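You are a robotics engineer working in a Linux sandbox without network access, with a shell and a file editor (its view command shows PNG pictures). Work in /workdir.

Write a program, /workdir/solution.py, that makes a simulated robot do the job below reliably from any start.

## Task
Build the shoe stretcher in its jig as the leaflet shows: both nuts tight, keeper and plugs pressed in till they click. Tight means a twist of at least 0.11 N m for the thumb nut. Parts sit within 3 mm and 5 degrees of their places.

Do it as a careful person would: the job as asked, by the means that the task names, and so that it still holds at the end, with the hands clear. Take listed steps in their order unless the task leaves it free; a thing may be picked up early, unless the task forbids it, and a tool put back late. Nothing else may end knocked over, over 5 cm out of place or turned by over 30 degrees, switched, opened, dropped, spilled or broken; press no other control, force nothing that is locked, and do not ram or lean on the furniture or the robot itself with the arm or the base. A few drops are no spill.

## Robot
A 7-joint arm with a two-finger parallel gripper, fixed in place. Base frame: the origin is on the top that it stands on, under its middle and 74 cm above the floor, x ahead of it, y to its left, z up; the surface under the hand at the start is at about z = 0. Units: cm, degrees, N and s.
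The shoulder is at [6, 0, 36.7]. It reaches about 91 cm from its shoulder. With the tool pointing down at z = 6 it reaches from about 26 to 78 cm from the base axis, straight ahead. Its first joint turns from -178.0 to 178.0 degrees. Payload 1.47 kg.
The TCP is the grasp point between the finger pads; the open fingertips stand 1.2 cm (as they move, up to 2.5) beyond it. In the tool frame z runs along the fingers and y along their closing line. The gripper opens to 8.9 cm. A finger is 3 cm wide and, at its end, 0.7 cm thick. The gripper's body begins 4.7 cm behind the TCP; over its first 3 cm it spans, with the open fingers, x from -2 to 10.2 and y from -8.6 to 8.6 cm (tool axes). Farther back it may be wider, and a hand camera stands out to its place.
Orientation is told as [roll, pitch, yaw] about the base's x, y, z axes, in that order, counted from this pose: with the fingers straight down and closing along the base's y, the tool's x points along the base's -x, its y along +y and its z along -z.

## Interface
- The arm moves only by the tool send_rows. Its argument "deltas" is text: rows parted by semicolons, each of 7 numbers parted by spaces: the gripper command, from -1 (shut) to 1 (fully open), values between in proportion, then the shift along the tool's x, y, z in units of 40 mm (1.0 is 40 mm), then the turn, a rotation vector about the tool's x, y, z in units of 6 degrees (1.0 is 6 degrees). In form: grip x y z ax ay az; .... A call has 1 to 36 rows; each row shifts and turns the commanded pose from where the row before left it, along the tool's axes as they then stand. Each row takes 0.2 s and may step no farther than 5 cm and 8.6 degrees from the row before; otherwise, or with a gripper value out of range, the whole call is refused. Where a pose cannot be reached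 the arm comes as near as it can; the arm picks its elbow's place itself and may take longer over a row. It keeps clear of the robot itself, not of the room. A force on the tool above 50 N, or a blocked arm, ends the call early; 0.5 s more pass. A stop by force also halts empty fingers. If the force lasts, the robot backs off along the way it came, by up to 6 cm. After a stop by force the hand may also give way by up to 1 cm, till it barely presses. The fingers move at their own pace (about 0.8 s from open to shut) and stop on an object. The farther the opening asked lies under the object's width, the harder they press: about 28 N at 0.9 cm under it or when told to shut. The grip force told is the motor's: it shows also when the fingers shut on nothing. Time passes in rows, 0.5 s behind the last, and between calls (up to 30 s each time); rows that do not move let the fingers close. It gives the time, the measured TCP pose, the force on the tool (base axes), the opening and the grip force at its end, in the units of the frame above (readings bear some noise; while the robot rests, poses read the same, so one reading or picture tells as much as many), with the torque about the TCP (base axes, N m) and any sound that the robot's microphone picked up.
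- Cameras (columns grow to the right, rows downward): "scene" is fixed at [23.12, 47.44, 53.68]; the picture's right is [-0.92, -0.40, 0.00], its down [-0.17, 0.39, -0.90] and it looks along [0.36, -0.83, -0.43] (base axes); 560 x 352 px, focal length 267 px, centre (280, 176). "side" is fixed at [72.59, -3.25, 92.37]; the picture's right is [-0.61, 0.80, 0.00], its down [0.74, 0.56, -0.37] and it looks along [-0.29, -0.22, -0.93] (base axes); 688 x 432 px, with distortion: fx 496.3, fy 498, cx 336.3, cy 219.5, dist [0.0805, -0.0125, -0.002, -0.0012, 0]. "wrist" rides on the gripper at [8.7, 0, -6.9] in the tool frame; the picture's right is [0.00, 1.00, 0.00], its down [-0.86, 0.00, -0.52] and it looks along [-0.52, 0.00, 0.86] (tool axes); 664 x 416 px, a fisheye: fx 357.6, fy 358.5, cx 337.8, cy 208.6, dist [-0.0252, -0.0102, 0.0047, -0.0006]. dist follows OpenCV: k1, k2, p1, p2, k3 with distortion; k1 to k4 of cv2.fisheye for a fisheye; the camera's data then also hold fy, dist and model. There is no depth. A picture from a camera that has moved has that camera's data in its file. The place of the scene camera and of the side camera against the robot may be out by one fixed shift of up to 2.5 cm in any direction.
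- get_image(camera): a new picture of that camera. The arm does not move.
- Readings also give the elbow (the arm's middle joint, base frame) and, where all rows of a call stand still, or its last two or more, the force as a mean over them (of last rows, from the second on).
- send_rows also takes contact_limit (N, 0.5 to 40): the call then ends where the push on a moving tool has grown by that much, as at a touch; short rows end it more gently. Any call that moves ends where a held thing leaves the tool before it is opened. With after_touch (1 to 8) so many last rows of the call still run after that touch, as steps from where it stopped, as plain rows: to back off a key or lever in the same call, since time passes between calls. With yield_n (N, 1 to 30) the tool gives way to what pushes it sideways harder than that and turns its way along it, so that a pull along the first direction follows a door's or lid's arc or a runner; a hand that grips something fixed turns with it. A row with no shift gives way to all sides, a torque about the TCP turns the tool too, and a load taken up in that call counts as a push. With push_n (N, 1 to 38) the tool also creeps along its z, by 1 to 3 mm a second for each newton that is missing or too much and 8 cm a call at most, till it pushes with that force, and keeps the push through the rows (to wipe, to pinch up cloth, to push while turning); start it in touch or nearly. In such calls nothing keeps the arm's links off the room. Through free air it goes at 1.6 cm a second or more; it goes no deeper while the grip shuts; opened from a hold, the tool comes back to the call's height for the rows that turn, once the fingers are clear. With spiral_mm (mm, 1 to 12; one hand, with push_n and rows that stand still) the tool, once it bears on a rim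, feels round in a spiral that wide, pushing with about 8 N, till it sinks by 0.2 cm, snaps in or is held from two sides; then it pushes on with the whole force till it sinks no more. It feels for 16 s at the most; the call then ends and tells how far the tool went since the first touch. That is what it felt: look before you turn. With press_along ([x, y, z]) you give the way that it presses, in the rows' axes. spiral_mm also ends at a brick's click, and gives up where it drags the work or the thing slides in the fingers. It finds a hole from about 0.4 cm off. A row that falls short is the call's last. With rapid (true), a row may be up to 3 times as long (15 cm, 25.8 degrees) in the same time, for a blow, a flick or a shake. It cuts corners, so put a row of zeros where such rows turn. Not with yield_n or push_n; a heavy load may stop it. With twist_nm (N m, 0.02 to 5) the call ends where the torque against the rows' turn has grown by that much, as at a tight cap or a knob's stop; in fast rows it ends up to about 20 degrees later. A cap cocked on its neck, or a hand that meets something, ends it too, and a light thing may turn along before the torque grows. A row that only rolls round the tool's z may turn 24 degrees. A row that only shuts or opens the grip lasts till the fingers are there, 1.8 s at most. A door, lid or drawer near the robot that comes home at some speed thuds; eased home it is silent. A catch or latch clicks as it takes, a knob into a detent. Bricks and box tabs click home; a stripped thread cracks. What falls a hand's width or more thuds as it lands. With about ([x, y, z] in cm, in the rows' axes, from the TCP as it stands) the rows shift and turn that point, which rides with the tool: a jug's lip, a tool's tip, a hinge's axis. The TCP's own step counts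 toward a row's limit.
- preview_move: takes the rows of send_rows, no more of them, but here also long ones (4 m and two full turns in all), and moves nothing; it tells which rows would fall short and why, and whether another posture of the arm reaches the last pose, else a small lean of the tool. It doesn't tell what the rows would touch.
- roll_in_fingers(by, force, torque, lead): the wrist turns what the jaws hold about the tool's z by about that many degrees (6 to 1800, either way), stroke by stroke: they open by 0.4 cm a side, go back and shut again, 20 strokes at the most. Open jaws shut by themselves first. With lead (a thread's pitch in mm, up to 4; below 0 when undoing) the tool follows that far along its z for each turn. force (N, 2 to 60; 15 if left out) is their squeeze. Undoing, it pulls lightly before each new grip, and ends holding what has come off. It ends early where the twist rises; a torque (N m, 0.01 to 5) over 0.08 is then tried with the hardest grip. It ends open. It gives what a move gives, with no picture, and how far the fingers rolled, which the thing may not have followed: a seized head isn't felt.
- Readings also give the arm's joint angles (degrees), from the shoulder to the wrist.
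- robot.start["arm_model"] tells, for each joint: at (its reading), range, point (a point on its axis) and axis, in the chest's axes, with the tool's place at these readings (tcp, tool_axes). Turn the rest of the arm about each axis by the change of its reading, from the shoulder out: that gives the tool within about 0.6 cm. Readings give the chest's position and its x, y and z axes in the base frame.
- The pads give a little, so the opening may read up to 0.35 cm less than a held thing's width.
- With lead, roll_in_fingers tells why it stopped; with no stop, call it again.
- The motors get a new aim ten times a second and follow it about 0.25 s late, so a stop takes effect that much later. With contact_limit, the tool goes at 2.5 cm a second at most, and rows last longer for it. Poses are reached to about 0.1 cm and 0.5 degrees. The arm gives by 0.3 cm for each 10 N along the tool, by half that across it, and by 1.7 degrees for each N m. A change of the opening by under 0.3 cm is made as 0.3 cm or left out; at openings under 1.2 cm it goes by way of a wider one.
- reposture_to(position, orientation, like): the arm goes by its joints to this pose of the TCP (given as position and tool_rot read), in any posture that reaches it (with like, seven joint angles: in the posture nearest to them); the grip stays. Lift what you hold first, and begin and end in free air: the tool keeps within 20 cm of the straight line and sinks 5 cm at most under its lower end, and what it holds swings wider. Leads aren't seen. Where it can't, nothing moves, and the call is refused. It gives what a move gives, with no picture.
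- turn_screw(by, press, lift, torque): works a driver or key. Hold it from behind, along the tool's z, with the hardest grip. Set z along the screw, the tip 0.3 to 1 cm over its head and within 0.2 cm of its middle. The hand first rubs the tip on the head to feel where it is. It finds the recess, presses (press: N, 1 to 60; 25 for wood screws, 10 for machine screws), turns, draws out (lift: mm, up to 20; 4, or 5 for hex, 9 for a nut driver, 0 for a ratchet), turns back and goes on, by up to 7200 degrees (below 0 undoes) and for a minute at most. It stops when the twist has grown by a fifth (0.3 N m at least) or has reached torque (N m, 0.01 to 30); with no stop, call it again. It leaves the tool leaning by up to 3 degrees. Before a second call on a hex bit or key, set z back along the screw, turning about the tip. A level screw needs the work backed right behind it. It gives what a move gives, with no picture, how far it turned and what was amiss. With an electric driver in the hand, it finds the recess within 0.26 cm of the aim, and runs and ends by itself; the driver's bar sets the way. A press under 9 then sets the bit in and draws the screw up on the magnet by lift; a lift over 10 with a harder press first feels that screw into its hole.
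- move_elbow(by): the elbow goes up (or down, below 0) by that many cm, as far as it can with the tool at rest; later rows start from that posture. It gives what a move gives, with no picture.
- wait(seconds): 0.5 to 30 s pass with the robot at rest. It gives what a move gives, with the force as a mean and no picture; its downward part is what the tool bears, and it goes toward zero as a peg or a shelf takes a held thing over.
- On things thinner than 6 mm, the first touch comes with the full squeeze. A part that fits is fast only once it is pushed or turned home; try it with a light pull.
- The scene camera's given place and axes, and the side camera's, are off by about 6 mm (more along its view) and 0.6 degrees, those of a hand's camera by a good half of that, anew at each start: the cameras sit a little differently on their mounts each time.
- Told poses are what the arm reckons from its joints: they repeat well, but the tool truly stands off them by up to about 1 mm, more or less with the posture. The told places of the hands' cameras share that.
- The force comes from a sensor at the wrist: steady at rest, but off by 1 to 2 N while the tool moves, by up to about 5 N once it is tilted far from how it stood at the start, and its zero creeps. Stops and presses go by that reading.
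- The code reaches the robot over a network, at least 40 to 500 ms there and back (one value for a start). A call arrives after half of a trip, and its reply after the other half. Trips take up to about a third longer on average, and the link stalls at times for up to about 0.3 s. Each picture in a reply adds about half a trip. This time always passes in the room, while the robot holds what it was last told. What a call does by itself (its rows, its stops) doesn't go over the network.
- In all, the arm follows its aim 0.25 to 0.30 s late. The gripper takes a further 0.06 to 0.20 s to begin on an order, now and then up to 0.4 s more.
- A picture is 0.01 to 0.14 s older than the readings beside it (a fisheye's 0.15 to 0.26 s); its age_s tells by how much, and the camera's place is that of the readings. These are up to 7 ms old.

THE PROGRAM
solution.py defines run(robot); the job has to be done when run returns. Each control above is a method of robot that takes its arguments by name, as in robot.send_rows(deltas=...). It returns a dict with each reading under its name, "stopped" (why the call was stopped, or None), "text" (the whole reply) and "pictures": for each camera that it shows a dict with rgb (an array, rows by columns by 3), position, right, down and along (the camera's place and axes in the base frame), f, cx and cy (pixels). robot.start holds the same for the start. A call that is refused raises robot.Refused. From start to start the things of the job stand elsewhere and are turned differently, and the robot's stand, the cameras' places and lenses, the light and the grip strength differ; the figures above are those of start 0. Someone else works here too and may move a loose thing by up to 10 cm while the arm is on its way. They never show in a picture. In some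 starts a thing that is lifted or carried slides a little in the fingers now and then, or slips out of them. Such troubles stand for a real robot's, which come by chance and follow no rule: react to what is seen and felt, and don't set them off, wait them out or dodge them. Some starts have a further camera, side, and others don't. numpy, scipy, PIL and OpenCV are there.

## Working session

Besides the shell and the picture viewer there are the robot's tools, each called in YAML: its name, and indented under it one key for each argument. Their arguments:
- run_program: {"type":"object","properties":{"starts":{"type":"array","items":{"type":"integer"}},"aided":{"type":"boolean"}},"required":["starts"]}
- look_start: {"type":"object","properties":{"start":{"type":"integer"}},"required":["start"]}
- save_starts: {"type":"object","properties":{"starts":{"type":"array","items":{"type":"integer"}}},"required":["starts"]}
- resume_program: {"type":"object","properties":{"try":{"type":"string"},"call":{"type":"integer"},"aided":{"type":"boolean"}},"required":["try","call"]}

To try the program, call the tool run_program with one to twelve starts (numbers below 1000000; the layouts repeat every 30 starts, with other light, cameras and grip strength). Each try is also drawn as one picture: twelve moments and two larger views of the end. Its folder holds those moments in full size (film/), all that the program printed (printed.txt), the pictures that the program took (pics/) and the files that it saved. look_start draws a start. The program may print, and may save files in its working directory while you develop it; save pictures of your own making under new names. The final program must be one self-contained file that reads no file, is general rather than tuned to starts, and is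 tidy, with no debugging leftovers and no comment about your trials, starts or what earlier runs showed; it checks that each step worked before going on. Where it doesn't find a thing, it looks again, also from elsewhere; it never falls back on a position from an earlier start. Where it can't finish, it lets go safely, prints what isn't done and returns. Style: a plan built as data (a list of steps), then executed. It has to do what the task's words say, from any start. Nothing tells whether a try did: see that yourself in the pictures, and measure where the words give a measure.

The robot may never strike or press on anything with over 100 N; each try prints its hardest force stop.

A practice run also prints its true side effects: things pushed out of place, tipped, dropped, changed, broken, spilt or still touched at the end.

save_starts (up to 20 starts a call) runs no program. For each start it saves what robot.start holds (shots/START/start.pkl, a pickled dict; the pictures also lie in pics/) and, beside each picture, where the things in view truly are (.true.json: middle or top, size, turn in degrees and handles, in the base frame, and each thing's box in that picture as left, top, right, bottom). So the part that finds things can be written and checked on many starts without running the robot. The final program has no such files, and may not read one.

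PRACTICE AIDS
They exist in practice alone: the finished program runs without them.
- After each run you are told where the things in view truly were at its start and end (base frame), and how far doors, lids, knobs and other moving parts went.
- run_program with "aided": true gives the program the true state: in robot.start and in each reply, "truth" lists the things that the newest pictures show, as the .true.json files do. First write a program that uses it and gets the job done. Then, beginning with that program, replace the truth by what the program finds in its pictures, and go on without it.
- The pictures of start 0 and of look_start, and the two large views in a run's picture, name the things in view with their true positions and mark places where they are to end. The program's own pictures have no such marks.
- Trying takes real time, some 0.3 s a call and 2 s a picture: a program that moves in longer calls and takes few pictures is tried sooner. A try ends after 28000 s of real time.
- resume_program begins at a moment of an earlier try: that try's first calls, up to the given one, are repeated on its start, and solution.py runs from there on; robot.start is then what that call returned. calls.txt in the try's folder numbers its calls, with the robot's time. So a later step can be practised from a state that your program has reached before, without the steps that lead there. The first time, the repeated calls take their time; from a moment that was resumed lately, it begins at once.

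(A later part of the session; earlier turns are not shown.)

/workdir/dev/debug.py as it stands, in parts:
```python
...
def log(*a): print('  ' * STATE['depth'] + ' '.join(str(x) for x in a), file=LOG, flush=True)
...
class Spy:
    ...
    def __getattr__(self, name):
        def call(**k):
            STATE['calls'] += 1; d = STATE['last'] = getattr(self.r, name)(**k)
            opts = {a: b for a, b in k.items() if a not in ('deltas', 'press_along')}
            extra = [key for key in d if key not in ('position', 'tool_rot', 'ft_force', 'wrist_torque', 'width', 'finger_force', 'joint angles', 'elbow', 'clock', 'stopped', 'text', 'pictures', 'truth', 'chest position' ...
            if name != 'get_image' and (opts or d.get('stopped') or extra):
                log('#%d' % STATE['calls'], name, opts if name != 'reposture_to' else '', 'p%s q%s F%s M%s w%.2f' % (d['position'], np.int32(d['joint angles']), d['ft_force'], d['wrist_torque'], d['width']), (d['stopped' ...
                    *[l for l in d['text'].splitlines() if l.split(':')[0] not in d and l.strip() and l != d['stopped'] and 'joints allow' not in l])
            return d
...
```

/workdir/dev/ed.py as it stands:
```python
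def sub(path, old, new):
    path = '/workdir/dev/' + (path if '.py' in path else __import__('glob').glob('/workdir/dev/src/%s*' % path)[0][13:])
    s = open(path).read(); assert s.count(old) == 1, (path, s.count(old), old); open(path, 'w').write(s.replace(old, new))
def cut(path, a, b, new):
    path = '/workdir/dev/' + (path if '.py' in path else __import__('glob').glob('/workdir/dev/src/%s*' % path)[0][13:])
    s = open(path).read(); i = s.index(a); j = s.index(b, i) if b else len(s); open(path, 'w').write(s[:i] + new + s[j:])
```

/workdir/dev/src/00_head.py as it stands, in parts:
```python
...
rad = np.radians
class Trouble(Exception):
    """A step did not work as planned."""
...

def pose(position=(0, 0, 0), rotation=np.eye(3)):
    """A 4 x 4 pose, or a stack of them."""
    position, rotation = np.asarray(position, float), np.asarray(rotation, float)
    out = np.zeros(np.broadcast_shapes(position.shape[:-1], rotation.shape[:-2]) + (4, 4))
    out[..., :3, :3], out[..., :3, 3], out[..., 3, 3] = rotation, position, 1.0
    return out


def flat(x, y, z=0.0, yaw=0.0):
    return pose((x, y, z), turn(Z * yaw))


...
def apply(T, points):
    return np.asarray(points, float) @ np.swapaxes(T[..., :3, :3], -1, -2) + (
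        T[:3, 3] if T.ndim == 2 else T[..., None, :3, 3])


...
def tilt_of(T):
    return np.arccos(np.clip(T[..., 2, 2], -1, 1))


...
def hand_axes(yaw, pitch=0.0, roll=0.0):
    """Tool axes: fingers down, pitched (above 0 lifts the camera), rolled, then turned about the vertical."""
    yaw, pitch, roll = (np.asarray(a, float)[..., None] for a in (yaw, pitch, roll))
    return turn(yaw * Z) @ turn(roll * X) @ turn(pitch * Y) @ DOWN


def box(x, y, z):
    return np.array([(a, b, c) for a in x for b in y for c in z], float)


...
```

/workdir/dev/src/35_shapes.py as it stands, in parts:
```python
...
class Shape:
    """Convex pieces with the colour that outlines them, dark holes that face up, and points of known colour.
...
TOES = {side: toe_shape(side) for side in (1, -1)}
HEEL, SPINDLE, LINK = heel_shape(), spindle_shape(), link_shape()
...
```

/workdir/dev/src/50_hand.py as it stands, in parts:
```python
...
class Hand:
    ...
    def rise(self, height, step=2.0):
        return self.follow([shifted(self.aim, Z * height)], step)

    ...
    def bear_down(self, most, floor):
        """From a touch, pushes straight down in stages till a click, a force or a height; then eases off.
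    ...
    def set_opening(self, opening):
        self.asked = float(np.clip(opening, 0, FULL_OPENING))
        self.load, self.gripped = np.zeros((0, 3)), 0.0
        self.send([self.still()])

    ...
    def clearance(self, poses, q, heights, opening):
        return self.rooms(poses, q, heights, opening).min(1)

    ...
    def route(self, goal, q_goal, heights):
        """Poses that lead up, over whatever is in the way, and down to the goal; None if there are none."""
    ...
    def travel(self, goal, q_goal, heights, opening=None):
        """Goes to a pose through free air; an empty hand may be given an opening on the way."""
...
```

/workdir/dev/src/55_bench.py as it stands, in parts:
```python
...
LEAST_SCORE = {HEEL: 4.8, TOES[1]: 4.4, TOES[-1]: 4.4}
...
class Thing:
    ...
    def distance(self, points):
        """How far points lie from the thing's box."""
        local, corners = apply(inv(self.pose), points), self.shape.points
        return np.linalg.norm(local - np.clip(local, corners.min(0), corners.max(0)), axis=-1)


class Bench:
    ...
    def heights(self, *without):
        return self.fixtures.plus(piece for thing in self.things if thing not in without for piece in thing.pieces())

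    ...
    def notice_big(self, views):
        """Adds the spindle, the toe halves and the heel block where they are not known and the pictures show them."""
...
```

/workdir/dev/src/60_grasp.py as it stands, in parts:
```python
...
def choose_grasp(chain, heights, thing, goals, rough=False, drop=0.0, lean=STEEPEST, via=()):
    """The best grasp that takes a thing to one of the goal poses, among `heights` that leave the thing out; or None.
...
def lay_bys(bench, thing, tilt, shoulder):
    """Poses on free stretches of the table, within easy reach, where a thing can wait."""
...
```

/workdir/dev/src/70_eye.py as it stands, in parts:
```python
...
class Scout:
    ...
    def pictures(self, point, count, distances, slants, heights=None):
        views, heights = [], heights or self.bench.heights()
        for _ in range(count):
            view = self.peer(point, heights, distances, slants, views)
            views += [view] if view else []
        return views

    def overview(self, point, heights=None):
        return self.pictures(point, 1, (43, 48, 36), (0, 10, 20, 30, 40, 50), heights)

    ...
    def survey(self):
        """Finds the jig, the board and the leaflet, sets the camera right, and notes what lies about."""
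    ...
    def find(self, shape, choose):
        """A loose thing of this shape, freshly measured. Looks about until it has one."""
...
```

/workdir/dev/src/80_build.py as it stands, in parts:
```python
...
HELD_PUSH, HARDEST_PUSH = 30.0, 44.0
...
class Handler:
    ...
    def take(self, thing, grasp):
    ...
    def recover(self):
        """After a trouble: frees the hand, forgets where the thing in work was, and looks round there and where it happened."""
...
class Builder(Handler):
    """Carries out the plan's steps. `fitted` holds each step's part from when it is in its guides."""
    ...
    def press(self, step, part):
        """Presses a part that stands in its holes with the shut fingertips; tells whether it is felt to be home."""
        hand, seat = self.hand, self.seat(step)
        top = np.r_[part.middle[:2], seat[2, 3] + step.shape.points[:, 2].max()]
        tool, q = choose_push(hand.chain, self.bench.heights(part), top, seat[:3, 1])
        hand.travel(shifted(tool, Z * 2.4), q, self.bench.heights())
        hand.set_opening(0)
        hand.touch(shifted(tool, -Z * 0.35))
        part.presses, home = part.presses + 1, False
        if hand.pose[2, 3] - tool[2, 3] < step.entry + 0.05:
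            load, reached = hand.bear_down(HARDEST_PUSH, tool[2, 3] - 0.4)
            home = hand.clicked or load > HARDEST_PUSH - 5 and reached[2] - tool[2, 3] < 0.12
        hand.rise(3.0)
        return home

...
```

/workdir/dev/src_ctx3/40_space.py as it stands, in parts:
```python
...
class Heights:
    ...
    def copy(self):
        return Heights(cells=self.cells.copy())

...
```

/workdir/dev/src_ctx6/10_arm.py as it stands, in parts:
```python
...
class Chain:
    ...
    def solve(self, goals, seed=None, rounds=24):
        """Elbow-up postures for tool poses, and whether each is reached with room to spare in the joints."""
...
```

```bash
cd /workdir/dev; ./sm 026_start21 026_start16
```

```text
== 026_start21
Ltoe#24: ASIDE(plug t0) T0.00 ASIDE(plug t0) !!a part slipped out of the fingers 
Ltoe#63: l10/10 T0.07 | chk [0.08, 0.07, -0.13] a0.71
Rtoe#89: l15/15 T-0.01 | chk [0.15, -0.04, -0.04] a0.78
heel block#115: ASIDE(block t0) T0.06 l35/35 HAND[-0.04, 0.04, 0.41] t4 T0.67 SP[0.27, -0.09, 0.43] HAND[0.02, -0.11, 0.19] t2 T0.64 SP[0.21, -0.15, 0.39] HAND[0.04, -0.13, 0.13] t4 T0.64 SP[0.69, -0.43, 0.53] !!the heel block does not go into its place T0.52 
heel block#180: l35/35 T0.34 SP[0.12, -0.07, -0.04] | chk [0.17, -0.05, -0.09] a0.99
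spindle#208: l21/20 HAND[-0.01, -0.06, -0.1] t12 T0.11 | chk [0.05, 0.02, -0.11] a0.58
keeper#231: l30/30 HAND[-0.02, -0.06, -0.56] t2 T-0.04 0N noclick -0.42 PRESS T0.30 15N* | chk [0.04, 0.05, -0.19] a0.87
toe link#269: l10/10 HAND[-0.06, -0.14, -0.21] t1 T1.33>1.32 T0.41 | chk [0.18, 0.11, 0.06] a0.47
Lnut#300: l5/5 T1.07>0.47 r720 r720 r688! r2! | chk [0.04, -0.0, -0.16] a0.69
Rnut#344: l5/5 T0.99>0.43 r720 r720 r720 r2! r1! | chk [-0.05, -0.07, -0.19] a0.69
LinstepP#385: ASIDE(plug t93) T0.68 l15/15 T0.86>0.51 @[0.09, 0.07] 16N noclick -0.11 PRESS T0.30 9N* | chk [-0.05, -0.04, -0.07] a0.91
RinstepP#446: gone(plug) ASIDE(plug t180) T- l69/25 HAND[0.03, -0.0, -0.13] t4 T0.80>0.58 @[-0.02, 0.07] 25N noclick -0.00 PRESS T0.52 46N noclick 0.48 !!the right instep plug is not home | chk [-0.18, 0.07, 0.29] a0.80
RinstepP#524: PRESS T0.47 46N noclick 0.47 | chk [-0.18, 0.13, 0.24] a0.83
LfrontP#542: l10/10 T0.82>0.61 @[0.06, 0.01] 16N noclick -0.03 PRESS T0.60 24N* | chk [-0.06, 0.03, -0.19] a0.87
RfrontP#586: l15/15 !!a part slipped out of the fingers 
RfrontP#612: ASIDE(plug t180) T-0.03 ASIDE(plug t171) T0.29 ASIDE(plug t93) !!a part slipped out of the fingers 
RfrontP#667: l63/30 !!a part slipped out of the fingers 
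RfrontP#699: ASIDE(plug t180) !!a part slipped out of the fingers 
RfrontP#721: gone(plug) gone(plug) gone(plug) ASIDE(plug t180) T- gone(plug) gone(plug) gone(plug) ASIDE(plug t93) T-0.15 l30/30 T0.85>0.59 @[0.01, 0.01] 8N noclick -0.26 PRESS T0.16 8N* | chk [0.09, 0.03, -0.11] a0.86
end calls 874 views 179 clock 2528 cpu 603
== 026_start16
Ltoe#22: ASIDE(plug t0) T0.05 ASIDE(half t0) NUDGE ASIDE(half t0) T0.00 ASIDE(half t0) T0.10 l0/0 T-0.02 | chk [-0.04, 0.05, 0.11] a0.84
Rtoe#101: l10/10 HAND[0.04, 0.56, -0.1] t1 T0.12 !!the right toe half is not home | chk [0.12, -0.61, 0.42] a0.80
Rtoe#138: !!the fingers do not come down round the toe half 
Rtoe#156: NUDGE l4/5 HAND[0.18, 0.02, 0.04] t0 T0.30 SP[-0.0, -0.12, -0.03] | chk [-0.16, 0.04, 0.06] a0.86
heel block#179: l20/20 T0.39 SP[-0.3, -0.08, -0.0] | chk [-0.1, -0.03, -0.03] a0.99
spindle#202: l0/1 T-0.05 | chk [0.08, -0.1, 0.02] a0.62
keeper#225: l0/0 T0.06 19N* | chk [-0.07, -0.07, -0.18] a0.94
toe link#258: l0/0 T1.32>0.57 | chk [-0.04, 0.09, 0.08] a0.52
Lnut#288: l0/0 T0.47 r720 r720 r673! r1! | chk [0.08, 0.02, 0.0] a0.77
Rnut#324: l0/0 T0.44 r720 r720 r720 r1! r1! | chk [0.01, 0.02, -0.03] a0.78
LinstepP#361: l20/20 T0.78>0.61 @[-0.08, 0.04] 17N noclick -0.11 PRESS T0.35 9N* | chk [0.02, -0.01, -0.05] a0.87
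RinstepP#407: l35/35 T0.74>0.60 @[0.06, 0.05] 30N noclick 0.05 PRESS T0.64 3N* | chk [0.02, -0.04, -0.02] a0.98
LfrontP#465: l0/0 T0.84>0.61 @[0.04, 0.1] 8N* | chk [0.02, -0.05, 0.04] a0.95
RfrontP#498: l0/0 T0.79>0.59 @[-0.04, 0.09] 16N* | chk [-0.09, -0.02, -0.04] a0.94
end calls 539 views 108 clock 1705 cpu 97
```

```bash
cd /workdir/dev; ./lg 026_start21 'call 446' 120 210 | sed -n '/> insert/,/left front/p' | head -90
```

```text
  > insert  right instep plug [call 482, t 1473]
    fit plug (v96) moved [ 0.01 -0.   -0.01] [-0.69  0.68  0.  ] agreed 0.47 -> [ 3.74 -2.17  7.27] y-75.1 t0.9 
    fit plug (v96) moved [-0.01 -0.03  0.01] [-3.64  3.63  0.01] agreed 0.49 -> [ 3.74 -2.3   7.29] y-75.0 t5.1 
    in hand  TRUE bunion plug d[ 0.03 -0.   -0.13] dyaw 60.9 tilt 4
    fit toe half (v96) moved [-0.08 -0.03  0.02] [-0.   -0.   -0.06] agreed 1.00 -> [ 6.79 -2.68  1.22] y-0.1 t0.0 T toe half d[ 0.01 -0.03 -0.03] dyaw -0.1 tilt 0
    #488 send_rows {'contact_limit': 3.0} p[29.65, 4.65, 8.26] q[-13  10  29 155 -25  39  -5] F[-0.2, 2.5, 2.3] M[0.09, 0.08, -0.06] w1.85 stopped in row 7: TOUCH 
    touch True [0.01 0.04 1.05]
    leaned 5 N [-0.02  0.07  0.58]
  pushed 25 N clicked False over floor -0.00
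  > press  right instep plug <plug [ 3.69 -2.16  4.85] y-75.1 t0.4 s0.87> [call 499, t 1505]
    #501 reposture_to  p[43.22, 7.36, 14.79] q[ 16  16   0 127 -12  58 -19] F[0.7, -0.2, 0.9] M[0.08, 0.06, -0.04] w3.24  
    #504 send_rows {'contact_limit': 3.0} p[28.5, 3.13, 9.42] q[  7   5  -1 157   3  41 -87] F[0.5, -0.3, 2.4] M[0.04, 0.04, -0.01] w0.00 stopped in row 11: TOUCH 
    touch True [-0.03 -0.1   0.77]
    pushed 46 N clicked False over floor 0.48
  < press True
  > check  right instep plug [call 514, t 1531]
    fit toe half (v97, v98) moved [ 0.04 -0.06  0.04] [-0.   -0.   -0.01] agreed 0.82 -> [ 6.86 -2.7   1.24] y-0.1 t0.0 T toe half d[-0.05 -0.09 -0.01] dyaw -0.1 tilt 0
    fit plug (v97, v98) moved [-0.17  0.06  0.29] [ 0.41 -4.4  -1.11] agreed 0.80 -> [ 3.73 -2.2   4.8 ] y-76.1 t4.4 T bunion plug d[-0.09 -0.03 -0.21] dyaw 59.9 tilt 9
    fit toe half (v97, v98, v99, v100) moved [ 0.05  0.   -0.06] [0.   0.   0.02] agreed 0.89 -> [ 6.9  -2.66  1.14] y-0.0 t0.0 T toe half d[-0.   -0.09 -0.11] dyaw -0.1 tilt 0
    fit plug (v97, v98, v99, v100) moved [-0.18  0.07  0.29] [-3.36 -4.11  2.09] agreed 0.80 -> [ 3.82 -2.23  4.8 ] y-73.0 t5.3 T bunion plug d[-0.04 -0.05 -0.21] dyaw 62.9 tilt 9
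    TROUBLE the right instep plug is not home
  TROUBLE the right instep plug is not home
> recover  [call 523, t 1552]
> do  right instep plug [call 524, t 1553]
  > press  right instep plug <plug [ 3.82 -2.23  4.8 ] y-73.0 t5.3 s0.87> [call 524, t 1553]
    #527 send_rows {'contact_limit': 3.0} p[28.51, 3.13, 9.37] q[  9   5  -3 157   4  41 -87] F[0.3, -0.4, 2.4] M[0.06, 0.0, -0.02] w0.00 stopped in row 10: TOUCH 
    touch True [ 0.03 -0.04  0.72]
    pushed 46 N clicked False over floor 0.47
  < press True
  > check  right instep plug [call 537, t 1577]
    fit toe half (v101, v102) moved [-0.05  0.    0.  ] [-0.   -0.   -0.02] agreed 0.83 -> [ 6.86 -2.69  1.2 ] y-0.1 t0.0 T toe half d[-0.05 -0.08 -0.05] dyaw -0.1 tilt 0
    fit plug (v101, v102) moved [-0.18  0.13  0.24] [-4.92 -3.78  0.18] agreed 0.83 -> [ 3.76 -2.25  4.75] y-73.0 t6.2 T bunion plug d[-0.1  -0.09 -0.26] dyaw 63.0 tilt 10
> do  left front plug [call 542, t 1588]
  > insert  left front plug [call 553, t 1640]
    fit plug (v106) moved [-0.01 -0.03 -0.03] [ 0.    0.02 -0.  ] agreed 0.80 -> [8.96 2.57 5.71] y104.7 t0.3 
    fit plug (v106) moved [-0.15  0.11 -0.17] [ 1.58  1.57 -0.  ] agreed 0.81 -> [8.71 2.57 5.57] y104.7 t2.5 
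    in hand  TRUE bunion plug d[ 0.06 -0.06 -0.09] dyaw -108.3 tilt 0
    fit toe half (v106) moved [ 0.01  0.   -0.  ] [0. 0. 0.] agreed 1.00 -> [6.78 2.72 1.2 ] y-0.0 t0.0 T toe half d[-0.08 -0.   -0.05] dyaw -0.1 tilt 0
    #558 send_rows {'contact_limit': 3.0} p[36.05, 2.26, 7.35] q[  7  11  -3 156  24  21  25] F[0.7, -0.1, 1.5] M[0.05, 0.04, 0.0] w1.85 stopped in row 6: TOUCH 
    touch True [0.08 0.03 1.07]
    leaned 5 N [0.06 0.01 0.61]
  pushed 16 N clicked False over floor -0.03
  > press  left front plug <plug [8.97 2.66 3.53] y104.8 t0.4 s0.84> [call 568, t 1662]
  > insert  right front plug [call 598, t 1752]
    #599 send_rows {} p[37.83, 23.62, 11.39] q[  5  13  29 145 -28  23 -94] F[0.3, 0.1, 0.6] M[-0.02, 0.04, 0.01] w0.00 stopped in row 8: the held thing left the tool 
    TROUBLE a part slipped out of the fingers
  TROUBLE a part slipped out of the fingers
> recover  [call 599, t 1754]
  #602 reposture_to  p[37.79, 23.66, 14.91] q[  33    4    4  146  -10   27 -107] F[0.5, -0.2, 0.5] M[0.03, 0.07, 0.01] w0.00  
  notice_small + <plug [-8.72  6.03 -0.11] y117.4 t51.0 s0.71>  TRUE bunion plug d[-0.15 -0.36 -0.48] dyaw 99.4 tilt 172
> do  right front plug [call 612, t 1786]
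  > inspect  <plug [-8.72  6.03 -0.11] y117.4 t51.0 s0.71> [call 612, t 1786]
  < inspect True <plug [-9.2   7.02  2.  ] y-133.4 t179.8 s0.64> TRUE bunion plug d[-0.02 -0.06 -0.  ] dyaw -151.4 tilt 172
  < choose_grasp None
  < choose_grasp None
  < choose_grasp None
  < choose_grasp None
  > put_aside  <plug [-9.2   7.02  2.  ] y-133.4 t179.8 s0.64>  [call 616, t 1798]
    < choose_grasp None
    < choose_grasp None
    < choose_grasp None
    < choose_grasp None
    < choose_grasp <grasp c5.08 w1.9 open 2.3/3.3 lean 10/10 q[ 43.  24.   0. 170.  -1. -24.  -2.]>
    > take  <plug [-9.2   7.02  2.  ] y-133.4 t179.8 s0.64>  [call 616, t 1798]
      fit plug (v118) moved [-0.01 -0.03  0.  ] [ 0.  0. -0.] agreed 0.39 -> [-9.19  7.    2.  ] y-133.4 t179.8 T bunion plug d[-0.03 -0.09 -0.  ] dyaw -151.4 tilt 172
      #621 send_rows {'contact_limit': 6} p[26.02, 19.44, 3.17] q[ 48  24  -6 169  -8 -23   4] F[0.4, -0.1, 0.8] M[0.0, 0.06, 0.03] w2.28  
    > set_down    3.26 [call 623, t 1811]
      #625 send_rows {'contact_limit': 4} p[20.01, 42.74, 3.15] q[ 67  32   1 138 -16   0   9] F[0.4, -0.6, 1.2] M[0.04, 0.04, 0.02] w1.92 stopped in row 9: TOUCH 
      touch True [-0.04  0.01  0.22]
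  > inspect  <plug [-29.7   19.38   1.98] y-104.9 t179.7 s0.64> [call 627, t 1820]
```

```bash
cd /workdir/dev; ./sm 021 022 023 024 025 026 > /tmp/all.txt; grep -c 'PRESS' /tmp/all.txt; awk '/^==/{r=$2} /PRESS T[-0-9.]* [0-9]*N noclick/{print r, $0}' /tmp/all.txt | sed 's/ASIDE([^)]*)//g' | cut -c1-220; grep -o 'PRESS T[-0-9.]* [0-9]*N\*' /tmp/all.txt | awk '{printf "%s:%s ", $2,$3}'; echo; grep 'P#' /tmp/all.txt | grep -v noclick | grep -c 'N\*'; grep -o 'chk \[[^]]*\]' <(grep 'P#\|keeper#' /tmp/all.txt | grep -v '!!') | sed 's/.*, //; s/]//' | sort -n | awk '{a[NR]=$1} END{print a[1],a[int(NR*.1)],a[int(NR/2)],a[int(NR*.9)],a[NR-3],a[NR-2],a[NR-1],a[NR],NR}'
```

```text
84
021_start6 RinstepP#424: l0/0 HAND[0.15, -0.03, -0.47] t180 T0.39 45N noclick 0.01 PRESS T1.03 42N noclick 1.21 !!the right instep plug is not home | chk [-0.06, 0.07, 0.27] a0.86
021_start6 RinstepP#481: PRESS T1.02 43N noclick 1.21 !!the right instep plug is not home | chk [-0.05, 0.03, 0.28] a0.87
021_start6 RinstepP#505: PRESS T1.01 44N noclick 1.24 !!the right instep plug is not home | chk [0.02, 0.02, 0.29] a0.81
021_start6 RinstepP#528: PRESS T1.01 44N noclick 1.23 !!the right instep plug is not home | chk [-0.06, 0.07, 0.28] a0.73
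021_start6 RinstepP#552: PRESS T1.02 47N noclick 1.24 !!the right instep plug is not home | chk [0.02, 0.03, 0.28] a0.82
021_start6 RinstepP#576: PRESS T1.00 44N noclick 1.21 !!the right instep plug is not home | chk [-0.03, 0.06, 0.23] a0.89
021_start6 RinstepP#599: PRESS T0.99 42N noclick 1.21 !!the right instep plug is not home | chk [-0.02, 0.06, 0.24] a0.91
023_start3 LfrontP#395: gone(plug)  T0.36 l63/30 T0.72>0.60 @[0.0, -0.01] 30N noclick 0.15 PRESS T- 0N noclick -0.18 !!the left front plug is not home | chk [-0.26, 0.13, 0.5] a0.03
023_start6 LinstepP#355:  T0.30 gone(plug) l0/0 T0.83>0.62 @[-0.01, -0.16] 32N noclick 0.45 PRESS T0.65 42N noclick 0.71 !!the left instep plug is not home | chk [-0.12, -0.18, 0.34] a0.97
023_start6 LinstepP#442: PRESS T0.62 43N noclick 0.71 !!the left instep plug is not home | chk [-0.12, -0.14, 0.28] a0.97
025_start28 LfrontP#563: l63/30 HAND[-0.05, -0.18, -0.13] t1 T0.77>0.51 @[-0.01, 0.02] 29N noclick 0.17 PRESS T- 0N noclick -0.02 !!the left front plug is not home | chk [0.54, 0.18, 1.18] a0.05
026_start21 RinstepP#446: gone(plug)  T- l69/25 HAND[0.03, -0.0, -0.13] t4 T0.80>0.58 @[-0.02, 0.07] 25N noclick -0.00 PRESS T0.52 46N noclick 0.48 !!the right instep plug is not home | chk [-0.18, 0.07, 0.29] a0.80
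026_start21 RinstepP#524: PRESS T0.47 46N noclick 0.47 | chk [-0.18, 0.13, 0.24] a0.83
T0.68:18N* T0.61:27N* T0.63:14N* T0.18:17N* T0.30:11N* T0.29:29N* T0.55:17N* T0.22:22N* T0.62:10N* T0.28:18N* T0.27:9N* T0.32:18N* T0.26:18N* T0.64:14N* T0.36:10N* T0.18:15N* T0.51:10N* T0.52:12N* T0.46:9N* T0.24:21N* T0.64:12N* T0.32:16N* T0.68:17N* T0.33:12N* T0.29:13N* T0.63:20N* T0.69:11N* T0.39:8N* T0.16:18N* T0.51:9N* T0.20:9N* T0.55:15N* T0.20:10N* T0.18:21N* T0.27:27N* T0.50:10N* T0.18:18N* T0.66:10N* T0.67:18N* T0.16:6N* T0.56:15N* T0.25:14N* T0.59:17N* T0.63:12N* T0.30:19N* T0.62:9N* T0.67:10N* T0.57:12N* T0.28:15N* T0.21:14N* T0.66:14N* T0.18:28N* T0.63:18N* T0.70:12N* T0.63:18N* T0.22:16N* T0.34:11N* T0.23:15N* T0.33:14N* T0.77:10N* T0.70:21N* T0.26:22N* T0.61:15N* T0.52:8N* T0.63:19N* T0.35:9N* T0.64:3N* T0.30:15N* T0.30:9N* T0.60:24N* T0.16:8N* 
75
-0.25 -0.16 -0.08 0.01 0.05 0.06 0.09 0.24 157
```

```bash
cd /workdir/dev; for p in 'toe#' 'block#' 'spindle#' 'link#' 'nut#'; do echo $p $(grep "$p" /tmp/all.txt | grep -v '!!' | grep -o 'chk \[[^]]*\]' | sed 's/.*, //; s/]//' | sort -n | awk '{a[NR]=$1} END{print a[1],a[int(NR/2)],a[NR-3],a[NR-2],a[NR-1],a[NR],NR}'); done; grep -h 'is not home' /tmp/all.txt | grep -v 'P#' | sed 's/ASIDE([^)]*)//g' | cut -c1-200; ./lg 026_start21 'call 115' 75 200 | sed -n '/> insert/,$p' | head -40; ./lg 026_start16 'call 101' 90 200 | sed -n '/> insert/,$p' | grep -v choose_grasp | head -40
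```

```text
toe# -0.13 0.04 0.11 0.13 0.14 0.16 79
block# -0.19 -0.05 -0.0 0.01 0.01 0.03 36
spindle# -0.15 -0.05 0.03 0.04 0.04 0.05 35
link# -0.15 -0.0 0.07 0.08 0.11 0.13 33
nut# -0.19 -0.08 0.0 0.01 0.01 0.04 65
toe link#286: l10/10 T1.84>1.71 T1.73>1.72 T1.74>1.74 T1.74>1.72 T1.72>1.72 T1.72>1.72 T0.49 !!the toe link is not home | chk [0.02, 0.01, 0.18] a0.50
Rtoe#101: l10/10 HAND[0.04, 0.56, -0.1] t1 T0.12 !!the right toe half is not home | chk [0.12, -0.61, 0.42] a0.80
  > insert  heel block [call 143, t 339]
    fit heel block (v35) moved [0. 0. 0.] [0. 0. 0.] agreed 0.00 -> [-12.83  -0.14   3.43] y0.4 t0.2 
    fit heel block (v35) moved [0. 0. 0.] [0. 0. 0.] agreed 0.00 -> [-12.83  -0.14   3.43] y0.4 t0.2 
    in hand  TRUE heel block d[-0.04  0.04  0.41] dyaw 0.3 tilt 4
    jig moved [-0.04 -0.01] -0.02
    #148 send_rows {'contact_limit': 3.0} p[18.86, 15.63, 7.0] q[  0   8  25 167  62  33  10] F[0.1, -0.4, -0.5] M[0.08, -0.03, -0.08] w5.40 stopped in row 3: TOUCH 
    touch True [ 0.04 -0.    0.92]
    #149 send_rows {'push_n': 8, 'spiral_mm': 3.5} p[19.13, 15.55, 6.76] q[  0  11  23 165  58  35   9] F[1.2, -2.7, 2.3] M[0.07, -0.03, -0.09] w5.40 stopped in row 15: it sank and bears again, or is 
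    spiral [ 0.27 -0.09  0.43]
    fit heel block (v36) moved [0. 0. 0.] [0. 0. 0.] agreed 0.00 -> [-12.87  -0.1    3.22] y-0.1 t0.1 
    fit heel block (v36) moved [0. 0. 0.] [0. 0. 0.] agreed 0.00 -> [-12.87  -0.1    3.22] y-0.1 t0.1 
    in hand  TRUE heel block d[ 0.02 -0.11  0.19] dyaw -0.1 tilt 2
    jig moved [ 0.04 -0.  ] -0.0
    #154 send_rows {'contact_limit': 3.0} p[18.91, 15.67, 6.97] q[  1   9  25 167  62  33  10] F[0.2, -1.1, -0.1] M[0.08, -0.06, -0.08] w5.40 stopped in row 3: TOUCH 
    touch True [0.05 0.04 0.89]
    #155 send_rows {'push_n': 8, 'spiral_mm': 3.5} p[19.07, 15.49, 6.72] q[  0  10  24 166  61  33   9] F[1.0, -0.6, 2.1] M[0.07, -0.08, -0.12] w5.40 stopped in row 15: it sank and bears again, or is 
    spiral [ 0.21 -0.15  0.39]
    fit heel block (v37) moved [0. 0. 0.] [0. 0. 0.] agreed 0.00 -> [-12.79  -0.06   3.26] y0.4 t0.1 
    fit heel block (v37) moved [0. 0. 0.] [0. 0. 0.] agreed 0.00 -> [-12.79  -0.06   3.26] y0.4 t0.1 
    in hand  TRUE heel block d[ 0.04 -0.13  0.13] dyaw 0.3 tilt 4
    jig moved [ 0.   -0.01] 0.0
    #160 send_rows {'contact_limit': 3.0} p[18.82, 15.73, 6.97] q[  1   8  25 167  63  33  10] F[-0.2, -0.6, 0.4] M[0.08, -0.01, -0.09] w5.40 stopped in row 3: TOUCH 
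    touch True [-0.04  0.11  0.89]
    #161 send_rows {'push_n': 8, 'spiral_mm': 3.5} p[19.55, 15.21, 6.86] q[  1  10  23 166  58  34  11] F[-5.4, -1.6, 6.5] M[0.13, 0.11, 0.0] w5.40  {'the tool went since the first touch': [0.71, -0.5
    spiral [ 0.69 -0.43  0.53]
    TROUBLE the heel block does not go into its place
  TROUBLE the heel block does not go into its place
> recover  [call 163, t 400]
  > set_down    6.80 [call 164, t 401]
    #167 send_rows {'contact_limit': 4} p[36.82, -32.26, 5.61] q[ -22   29  -18  134 -102   19  -26] F[-0.1, 0.6, -0.3] M[-0.05, 0.03, -0.01] w5.40 stopped in row 8: TOUCH 
    touch True [-0.02 -0.06  0.77]
  notice_big + <heel block [ 35.61 -21.88  -0.21] y133.4 t0.1 s5.79>  TRUE heel block d[ 0.08 -0.01 -0.23] dyaw 0.3 tilt 0
  notice_small - <plug [ 33.48 -12.71   0.21] y16.7 t50.9 s0.83>
  notice_small + <plug [ 34.93 -11.48   0.19] y-118.5 t50.9 s0.75>  TRUE bunion plug d[ 0.32  0.1  -0.18] dyaw 93.4 tilt 0
  #178 reposture_to  p[34.97, 32.42, 32.93] q[ 45  -3   2 119   0  67   2] F[-0.1, -0.2, 0.2] M[0.04, -0.02, 0.0] w8.83  
> do  heel block [call 180, t 448]
  > inspect  <heel block [ 35.61 -21.88  -0.21] y133.4 t0.1 s5.79> [call 180, t 448]
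    #184 reposture_to  p[37.24, -33.22, 12.48] q[-46  16   0 136   5  21 -22] F[0.1, 0.0, -0.1] M[0.0, 0.0, 0.0] w8.83  
  < inspect True <heel block [ 35.7  -21.87   0.  ] y135.6 t0.0 s5.45> TRUE heel block d[ 0.15 -0.07 -0.02] dyaw 2.6 tilt 0
  > insert  right toe half [call 112, t 334]
    fit toe half (v28) moved [-0.03 -0.02 -0.01] [ 0.1  -0.08 -0.05] agreed 0.57 -> [ 6.77 -2.73  3.34] y-0.0 t0.3 
    fit toe half (v28) moved [-0.04  0.49 -0.17] [ 2.98 -0.08  0.03] agreed 0.77 -> [ 6.19 -2.73  3.15] y0.0 t2.6 
    in hand  TRUE toe half d[ 0.04  0.56 -0.1 ] dyaw -0.1 tilt 1
    jig moved [-0.1   0.14] 0.04
    #116 send_rows {'contact_limit': 3.0} p[21.75, 36.35, 4.98] q[ 83  25  -9 143  53   7 112] F[0.0, -0.2, -1.0] M[0.02, 0.0, 0.0] w3.56 stopped in row 5: TOUCH 
    touch True [-0.06 -0.06  0.37]
  > check  right toe half [call 118, t 346]
    #123 reposture_to  p[23.8, 36.53, 15.09] q[ 64   6   0 143   6  28 117] F[0.2, 0.0, -0.2] M[0.02, 0.02, 0.01] w8.88  
    fit toe half (v29, v30) moved [ 0.07 -0.66  0.32] [-1.06  0.96 -0.01] agreed 0.77 -> [ 7.44 -2.65  1.53] y-0.0 t1.4 T toe half d[-0.04 -0.12 -0.02] dyaw -0.1 tilt 2
    fit toe half (v29, v30, v31, v32) moved [ 0.12 -0.61  0.42] [-1.58  1.29 -0.31] agreed 0.80 -> [ 7.4  -2.61  1.65] y-0.3 t2.0 T toe half d[ 0.01 -0.06  0.1 ] dyaw -0.4 tilt 2
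    TROUBLE the right toe half is not home
  TROUBLE the right toe half is not home
> recover  [call 129, t 372]
  notice_big + <toe half [ 7.42 -2.67  1.5 ] y-0.1 t2.0 s5.77>  TRUE toe half d[-0.05 -0.08 -0.05] dyaw -0.2 tilt 2
> do  right toe half [call 138, t 399]
  > inspect  <toe half [ 7.42 -2.67  1.5 ] y-0.1 t2.0 s5.77> [call 138, t 399]
    #140 reposture_to  p[23.13, 54.7, 19.44] q[ 72  24   0 108   0  40  -3] F[-0.1, -0.3, -0.2] M[0.06, -0.01, 0.0] w8.88  
  < inspect True <toe half [ 7.47 -2.65  1.54] y-0.1 t1.9 s5.60> TRUE toe half d[-0.04 -0.12 -0.01] dyaw -0.1 tilt 2
  > take  <toe half [ 7.47 -2.65  1.54] y-0.1 t1.9 s5.60>  [call 144, t 415]
    fit toe half (v39) moved [ 0.04  0.06 -0.01] [-0.03  0.03  0.06] agreed 0.91 -> [ 7.41 -2.61  1.53] y-0.0 t2.0 T toe half d[ 0.   -0.06 -0.02] dyaw -0.1 tilt 2
    #150 send_rows {'contact_limit': 6} p[21.99, 36.77, 5.64] q[ 66  23   0 140   0  17 -23] F[0.0, -0.1, 0.3] M[0.03, 0.01, -0.01] w4.40 stopped in row 3: TOUCH 
    TROUBLE the fingers do not come down round the toe half
  TROUBLE the fingers do not come down round the toe half
> recover  [call 150, t 434]
  notice_big + <toe half [ 7.41 -2.67  1.55] y-0.1 t2.0 s5.83>  TRUE toe half d[-0.05 -0.07  0.  ] dyaw -0.2 tilt 2
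> do  right toe half [call 156, t 448]
  > inspect  <toe half [ 7.41 -2.67  1.55] y-0.1 t2.0 s5.83> [call 156, t 448]
  < inspect True <toe half [ 7.4  -2.64  1.59] y0.3 t2.2 s5.83> TRUE toe half d[-0.01 -0.06  0.04] dyaw 0.2 tilt 2
  > nudge  <toe half [ 7.4  -2.64  1.59] y0.3 t2.2 s5.83> [call 160, t 458]
  > take  <toe half [ 7.4  -2.64  1.59] y0.3 t2.2 s5.83>  [call 160, t 458]
    fit toe half (v44) moved [ 0.01 -0.04 -0.01] [ 0.01  0.   -0.22] agreed 0.88 -> [ 7.44 -2.64  1.59] y0.1 t2.2 T toe half d[-0.   -0.1   0.03] dyaw 0.0 tilt 2
    #165 send_rows {'contact_limit': 6} p[21.9, 36.48, 5.03] q[ 54  24   9 144  -5   9 -21] F[-0.1, -0.5, 0.0] M[0.08, 0.08, 0.01] w4.36  
  > insert  right toe half [call 167, t 471]
    fit toe half (v45) moved [ 0.03  0.05 -0.07] [-0.09  0.09 -0.08] agreed 0.92 -> [ 6.65 -2.6   3.29] y-0.2 t0.4 
    fit toe half (v45) moved [ 0.03  0.04 -0.1 ] [-0.12  0.09 -0.08] agreed 0.91 -> [ 6.66 -2.6   3.26] y-0.2 t0.3 
    in hand  TRUE toe half d[0.18 0.02 0.04] dyaw -0.3 tilt 0
    jig moved [ 0.21 -0.1 ] 0.05
    #171 send_rows {'contact_limit': 3.0} p[21.87, 36.93, 4.98] q[ 55  24   8 145  -8   5 -19] F[-0.7, 0.0, -1.3] M[0.05, 0.09, -0.05] w3.56 stopped in row 5: TOUCH 
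    touch True [-0.09  0.03  0.55]
```

```bash
cd /workdir/dev; export OMP_NUM_THREADS=1; python - <<'E'
from ed import *
sub('80','''        part.presses, home = part.presses + 1, False
        if hand.pose[2, 3] - tool[2, 3] < step.entry + 0.05:
            load, reached = hand.bear_down(HARDEST_PUSH, tool[2, 3] - 0.4)
            home = hand.clicked or load > HARDEST_PUSH - 5 and reached[2] - tool[2, 3] < 0.12
''','''        part.presses, proud, home = part.presses + 1, hand.pose[2, 3] - tool[2, 3], False
        if proud < step.entry + 0.05:
            load = hand.bear_down(HARDEST_PUSH, tool[2, 3] - 0.4)[0]
            home = hand.clicked or load > HARDEST_PUSH - 5 and proud < 0.2
''')
E
cat > collect3.py <<'E'


def spill(B, dice, where=None):
    """DEV: carries the held thing somewhere and drops it at a tilt."""
    hand, b, thing = B.hand, B.bench, B.thing
    H = b.heights(thing)
    for _ in range(400):
        kind = where or dice.choice(['table', 'table', 'board', 'jig'])
        p = (apply(b.jig, (dice.uniform(-40, 35), dice.uniform(-24, 14), 0)) if kind == 'table' else
             apply(b.board, (dice.uniform(-16, 16), dice.uniform(-4, 2), 0)) if kind == 'board' else apply(b.jig, (dice.uniform(-14, 14), dice.uniform(-5, 5), 0)))
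        if not 32 < np.linalg.norm((p - hand.chain.shoulder)[:2]) < 62 or min([t.distance(p) for t in b.things if t is not thing and t.shape.size > 2.4] + [99]) < thing.shape.size * 0.8:
            continue
        T = pose(p * (1, 1, 0) + Z * dice.uniform(7, 14), hand_axes(dice.uniform(0, 6.28), rad(dice.uniform(-60, 60)) * (thing.shape is HEEL), rad(dice.uniform(-75, 75))))
        q, ok = hand.chain.solve(T[None])
        if ok[0] and np.degrees(tilt_of(T @ B.held)) > 45 and hand.clearance(T[None], q, H, hand.opening)[0] > 2.5 and hand.route(T, q[0], H) is not None:
            hand.travel(T, q[0], H); hand.set_opening(8.89); hand.rise(6.0)
            log('SPILLED', thing.shape.name, kind, p)
            return T[:3, 3] * (1, 1, 0)
    raise Trouble('no spill place')


def main(robot):
    B = Builder(robot); S = B.scout; hand = B.hand; S.survey(); b = B.bench; DATA['cases'] = []
    dice = np.random.default_rng(int(abs(robot.start['position'][0] * 1000 + robot.start['joint angles'][0] * 77)))
    for shape, name in ((HEEL, 'heel'), (TOES[1], 'toe'), (TOES[-1], 'toe')):
        for again in range(2):
            try:
                thing = S.find(shape, lambda things: things[0])
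                grasp = choose_grasp(hand.chain, b.heights(thing), thing, lay_bys(b, thing, 0, hand.chain.shoulder), rough=True)
                if grasp is None: break
                B.take(thing, grasp); spot = spill(B, dice); b.things.remove(thing); B.thing = None
                first = len(DATA['views']); S.pictures(spot, 2, (30, 36, 43), (25, 15, 35, 45))
                truth = [t for r in DATA['views'][first:] for t in r['truth'] if name in t['name']]
                truth = [t for t in truth if all(np.linalg.norm(o.middle - t['centre']) > 2.0 for o in b.things if o.shape in LEAST_SCORE or o.shape.name == 'lump')]
                t = min(truth, key=lambda t: np.linalg.norm(spot - t['centre'])); c = np.array(t['centre'])
                mid = len(DATA['views']); views = S.pictures(c + dice.normal(0, 1, 3) * (1, 1, 0), 2, (20, 24, 30), (25, 15, 35, 45, 55))
                end = len(DATA['views']); S.overview(c * (1, 1, 0) + dice.normal(0, 8, 3) * (1, 1, 0))
                DATA['cases'].append(dict(name=shape.name, right=shape is TOES[-1], truth=t, spot=spot, first=first, mid=mid, end=end, jig=b.jig, board=b.board, leaflet=b.leaflet,
                                          things=[(o.shape.name, o.shape is TOES[-1], o.pose.copy(), False, False) for o in b.things]))
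                print(name, 'tilt', t['tilt'], end='; ')
                if t['tilt'] > 20:
                    lump = Shape('lump', [(box((-shape.size, shape.size), (-3, 3), (-2, 3)), None)], (0, 0, 0)); b.things.append(Thing(lump, flat(*c, rad(t['yaw'])))); break
                b.notice_big(views)
            except (Trouble, ValueError) as e:
                log('gave up', e); B.recover(); break
E
./mk collect3.py
```

```text
(no output)
```

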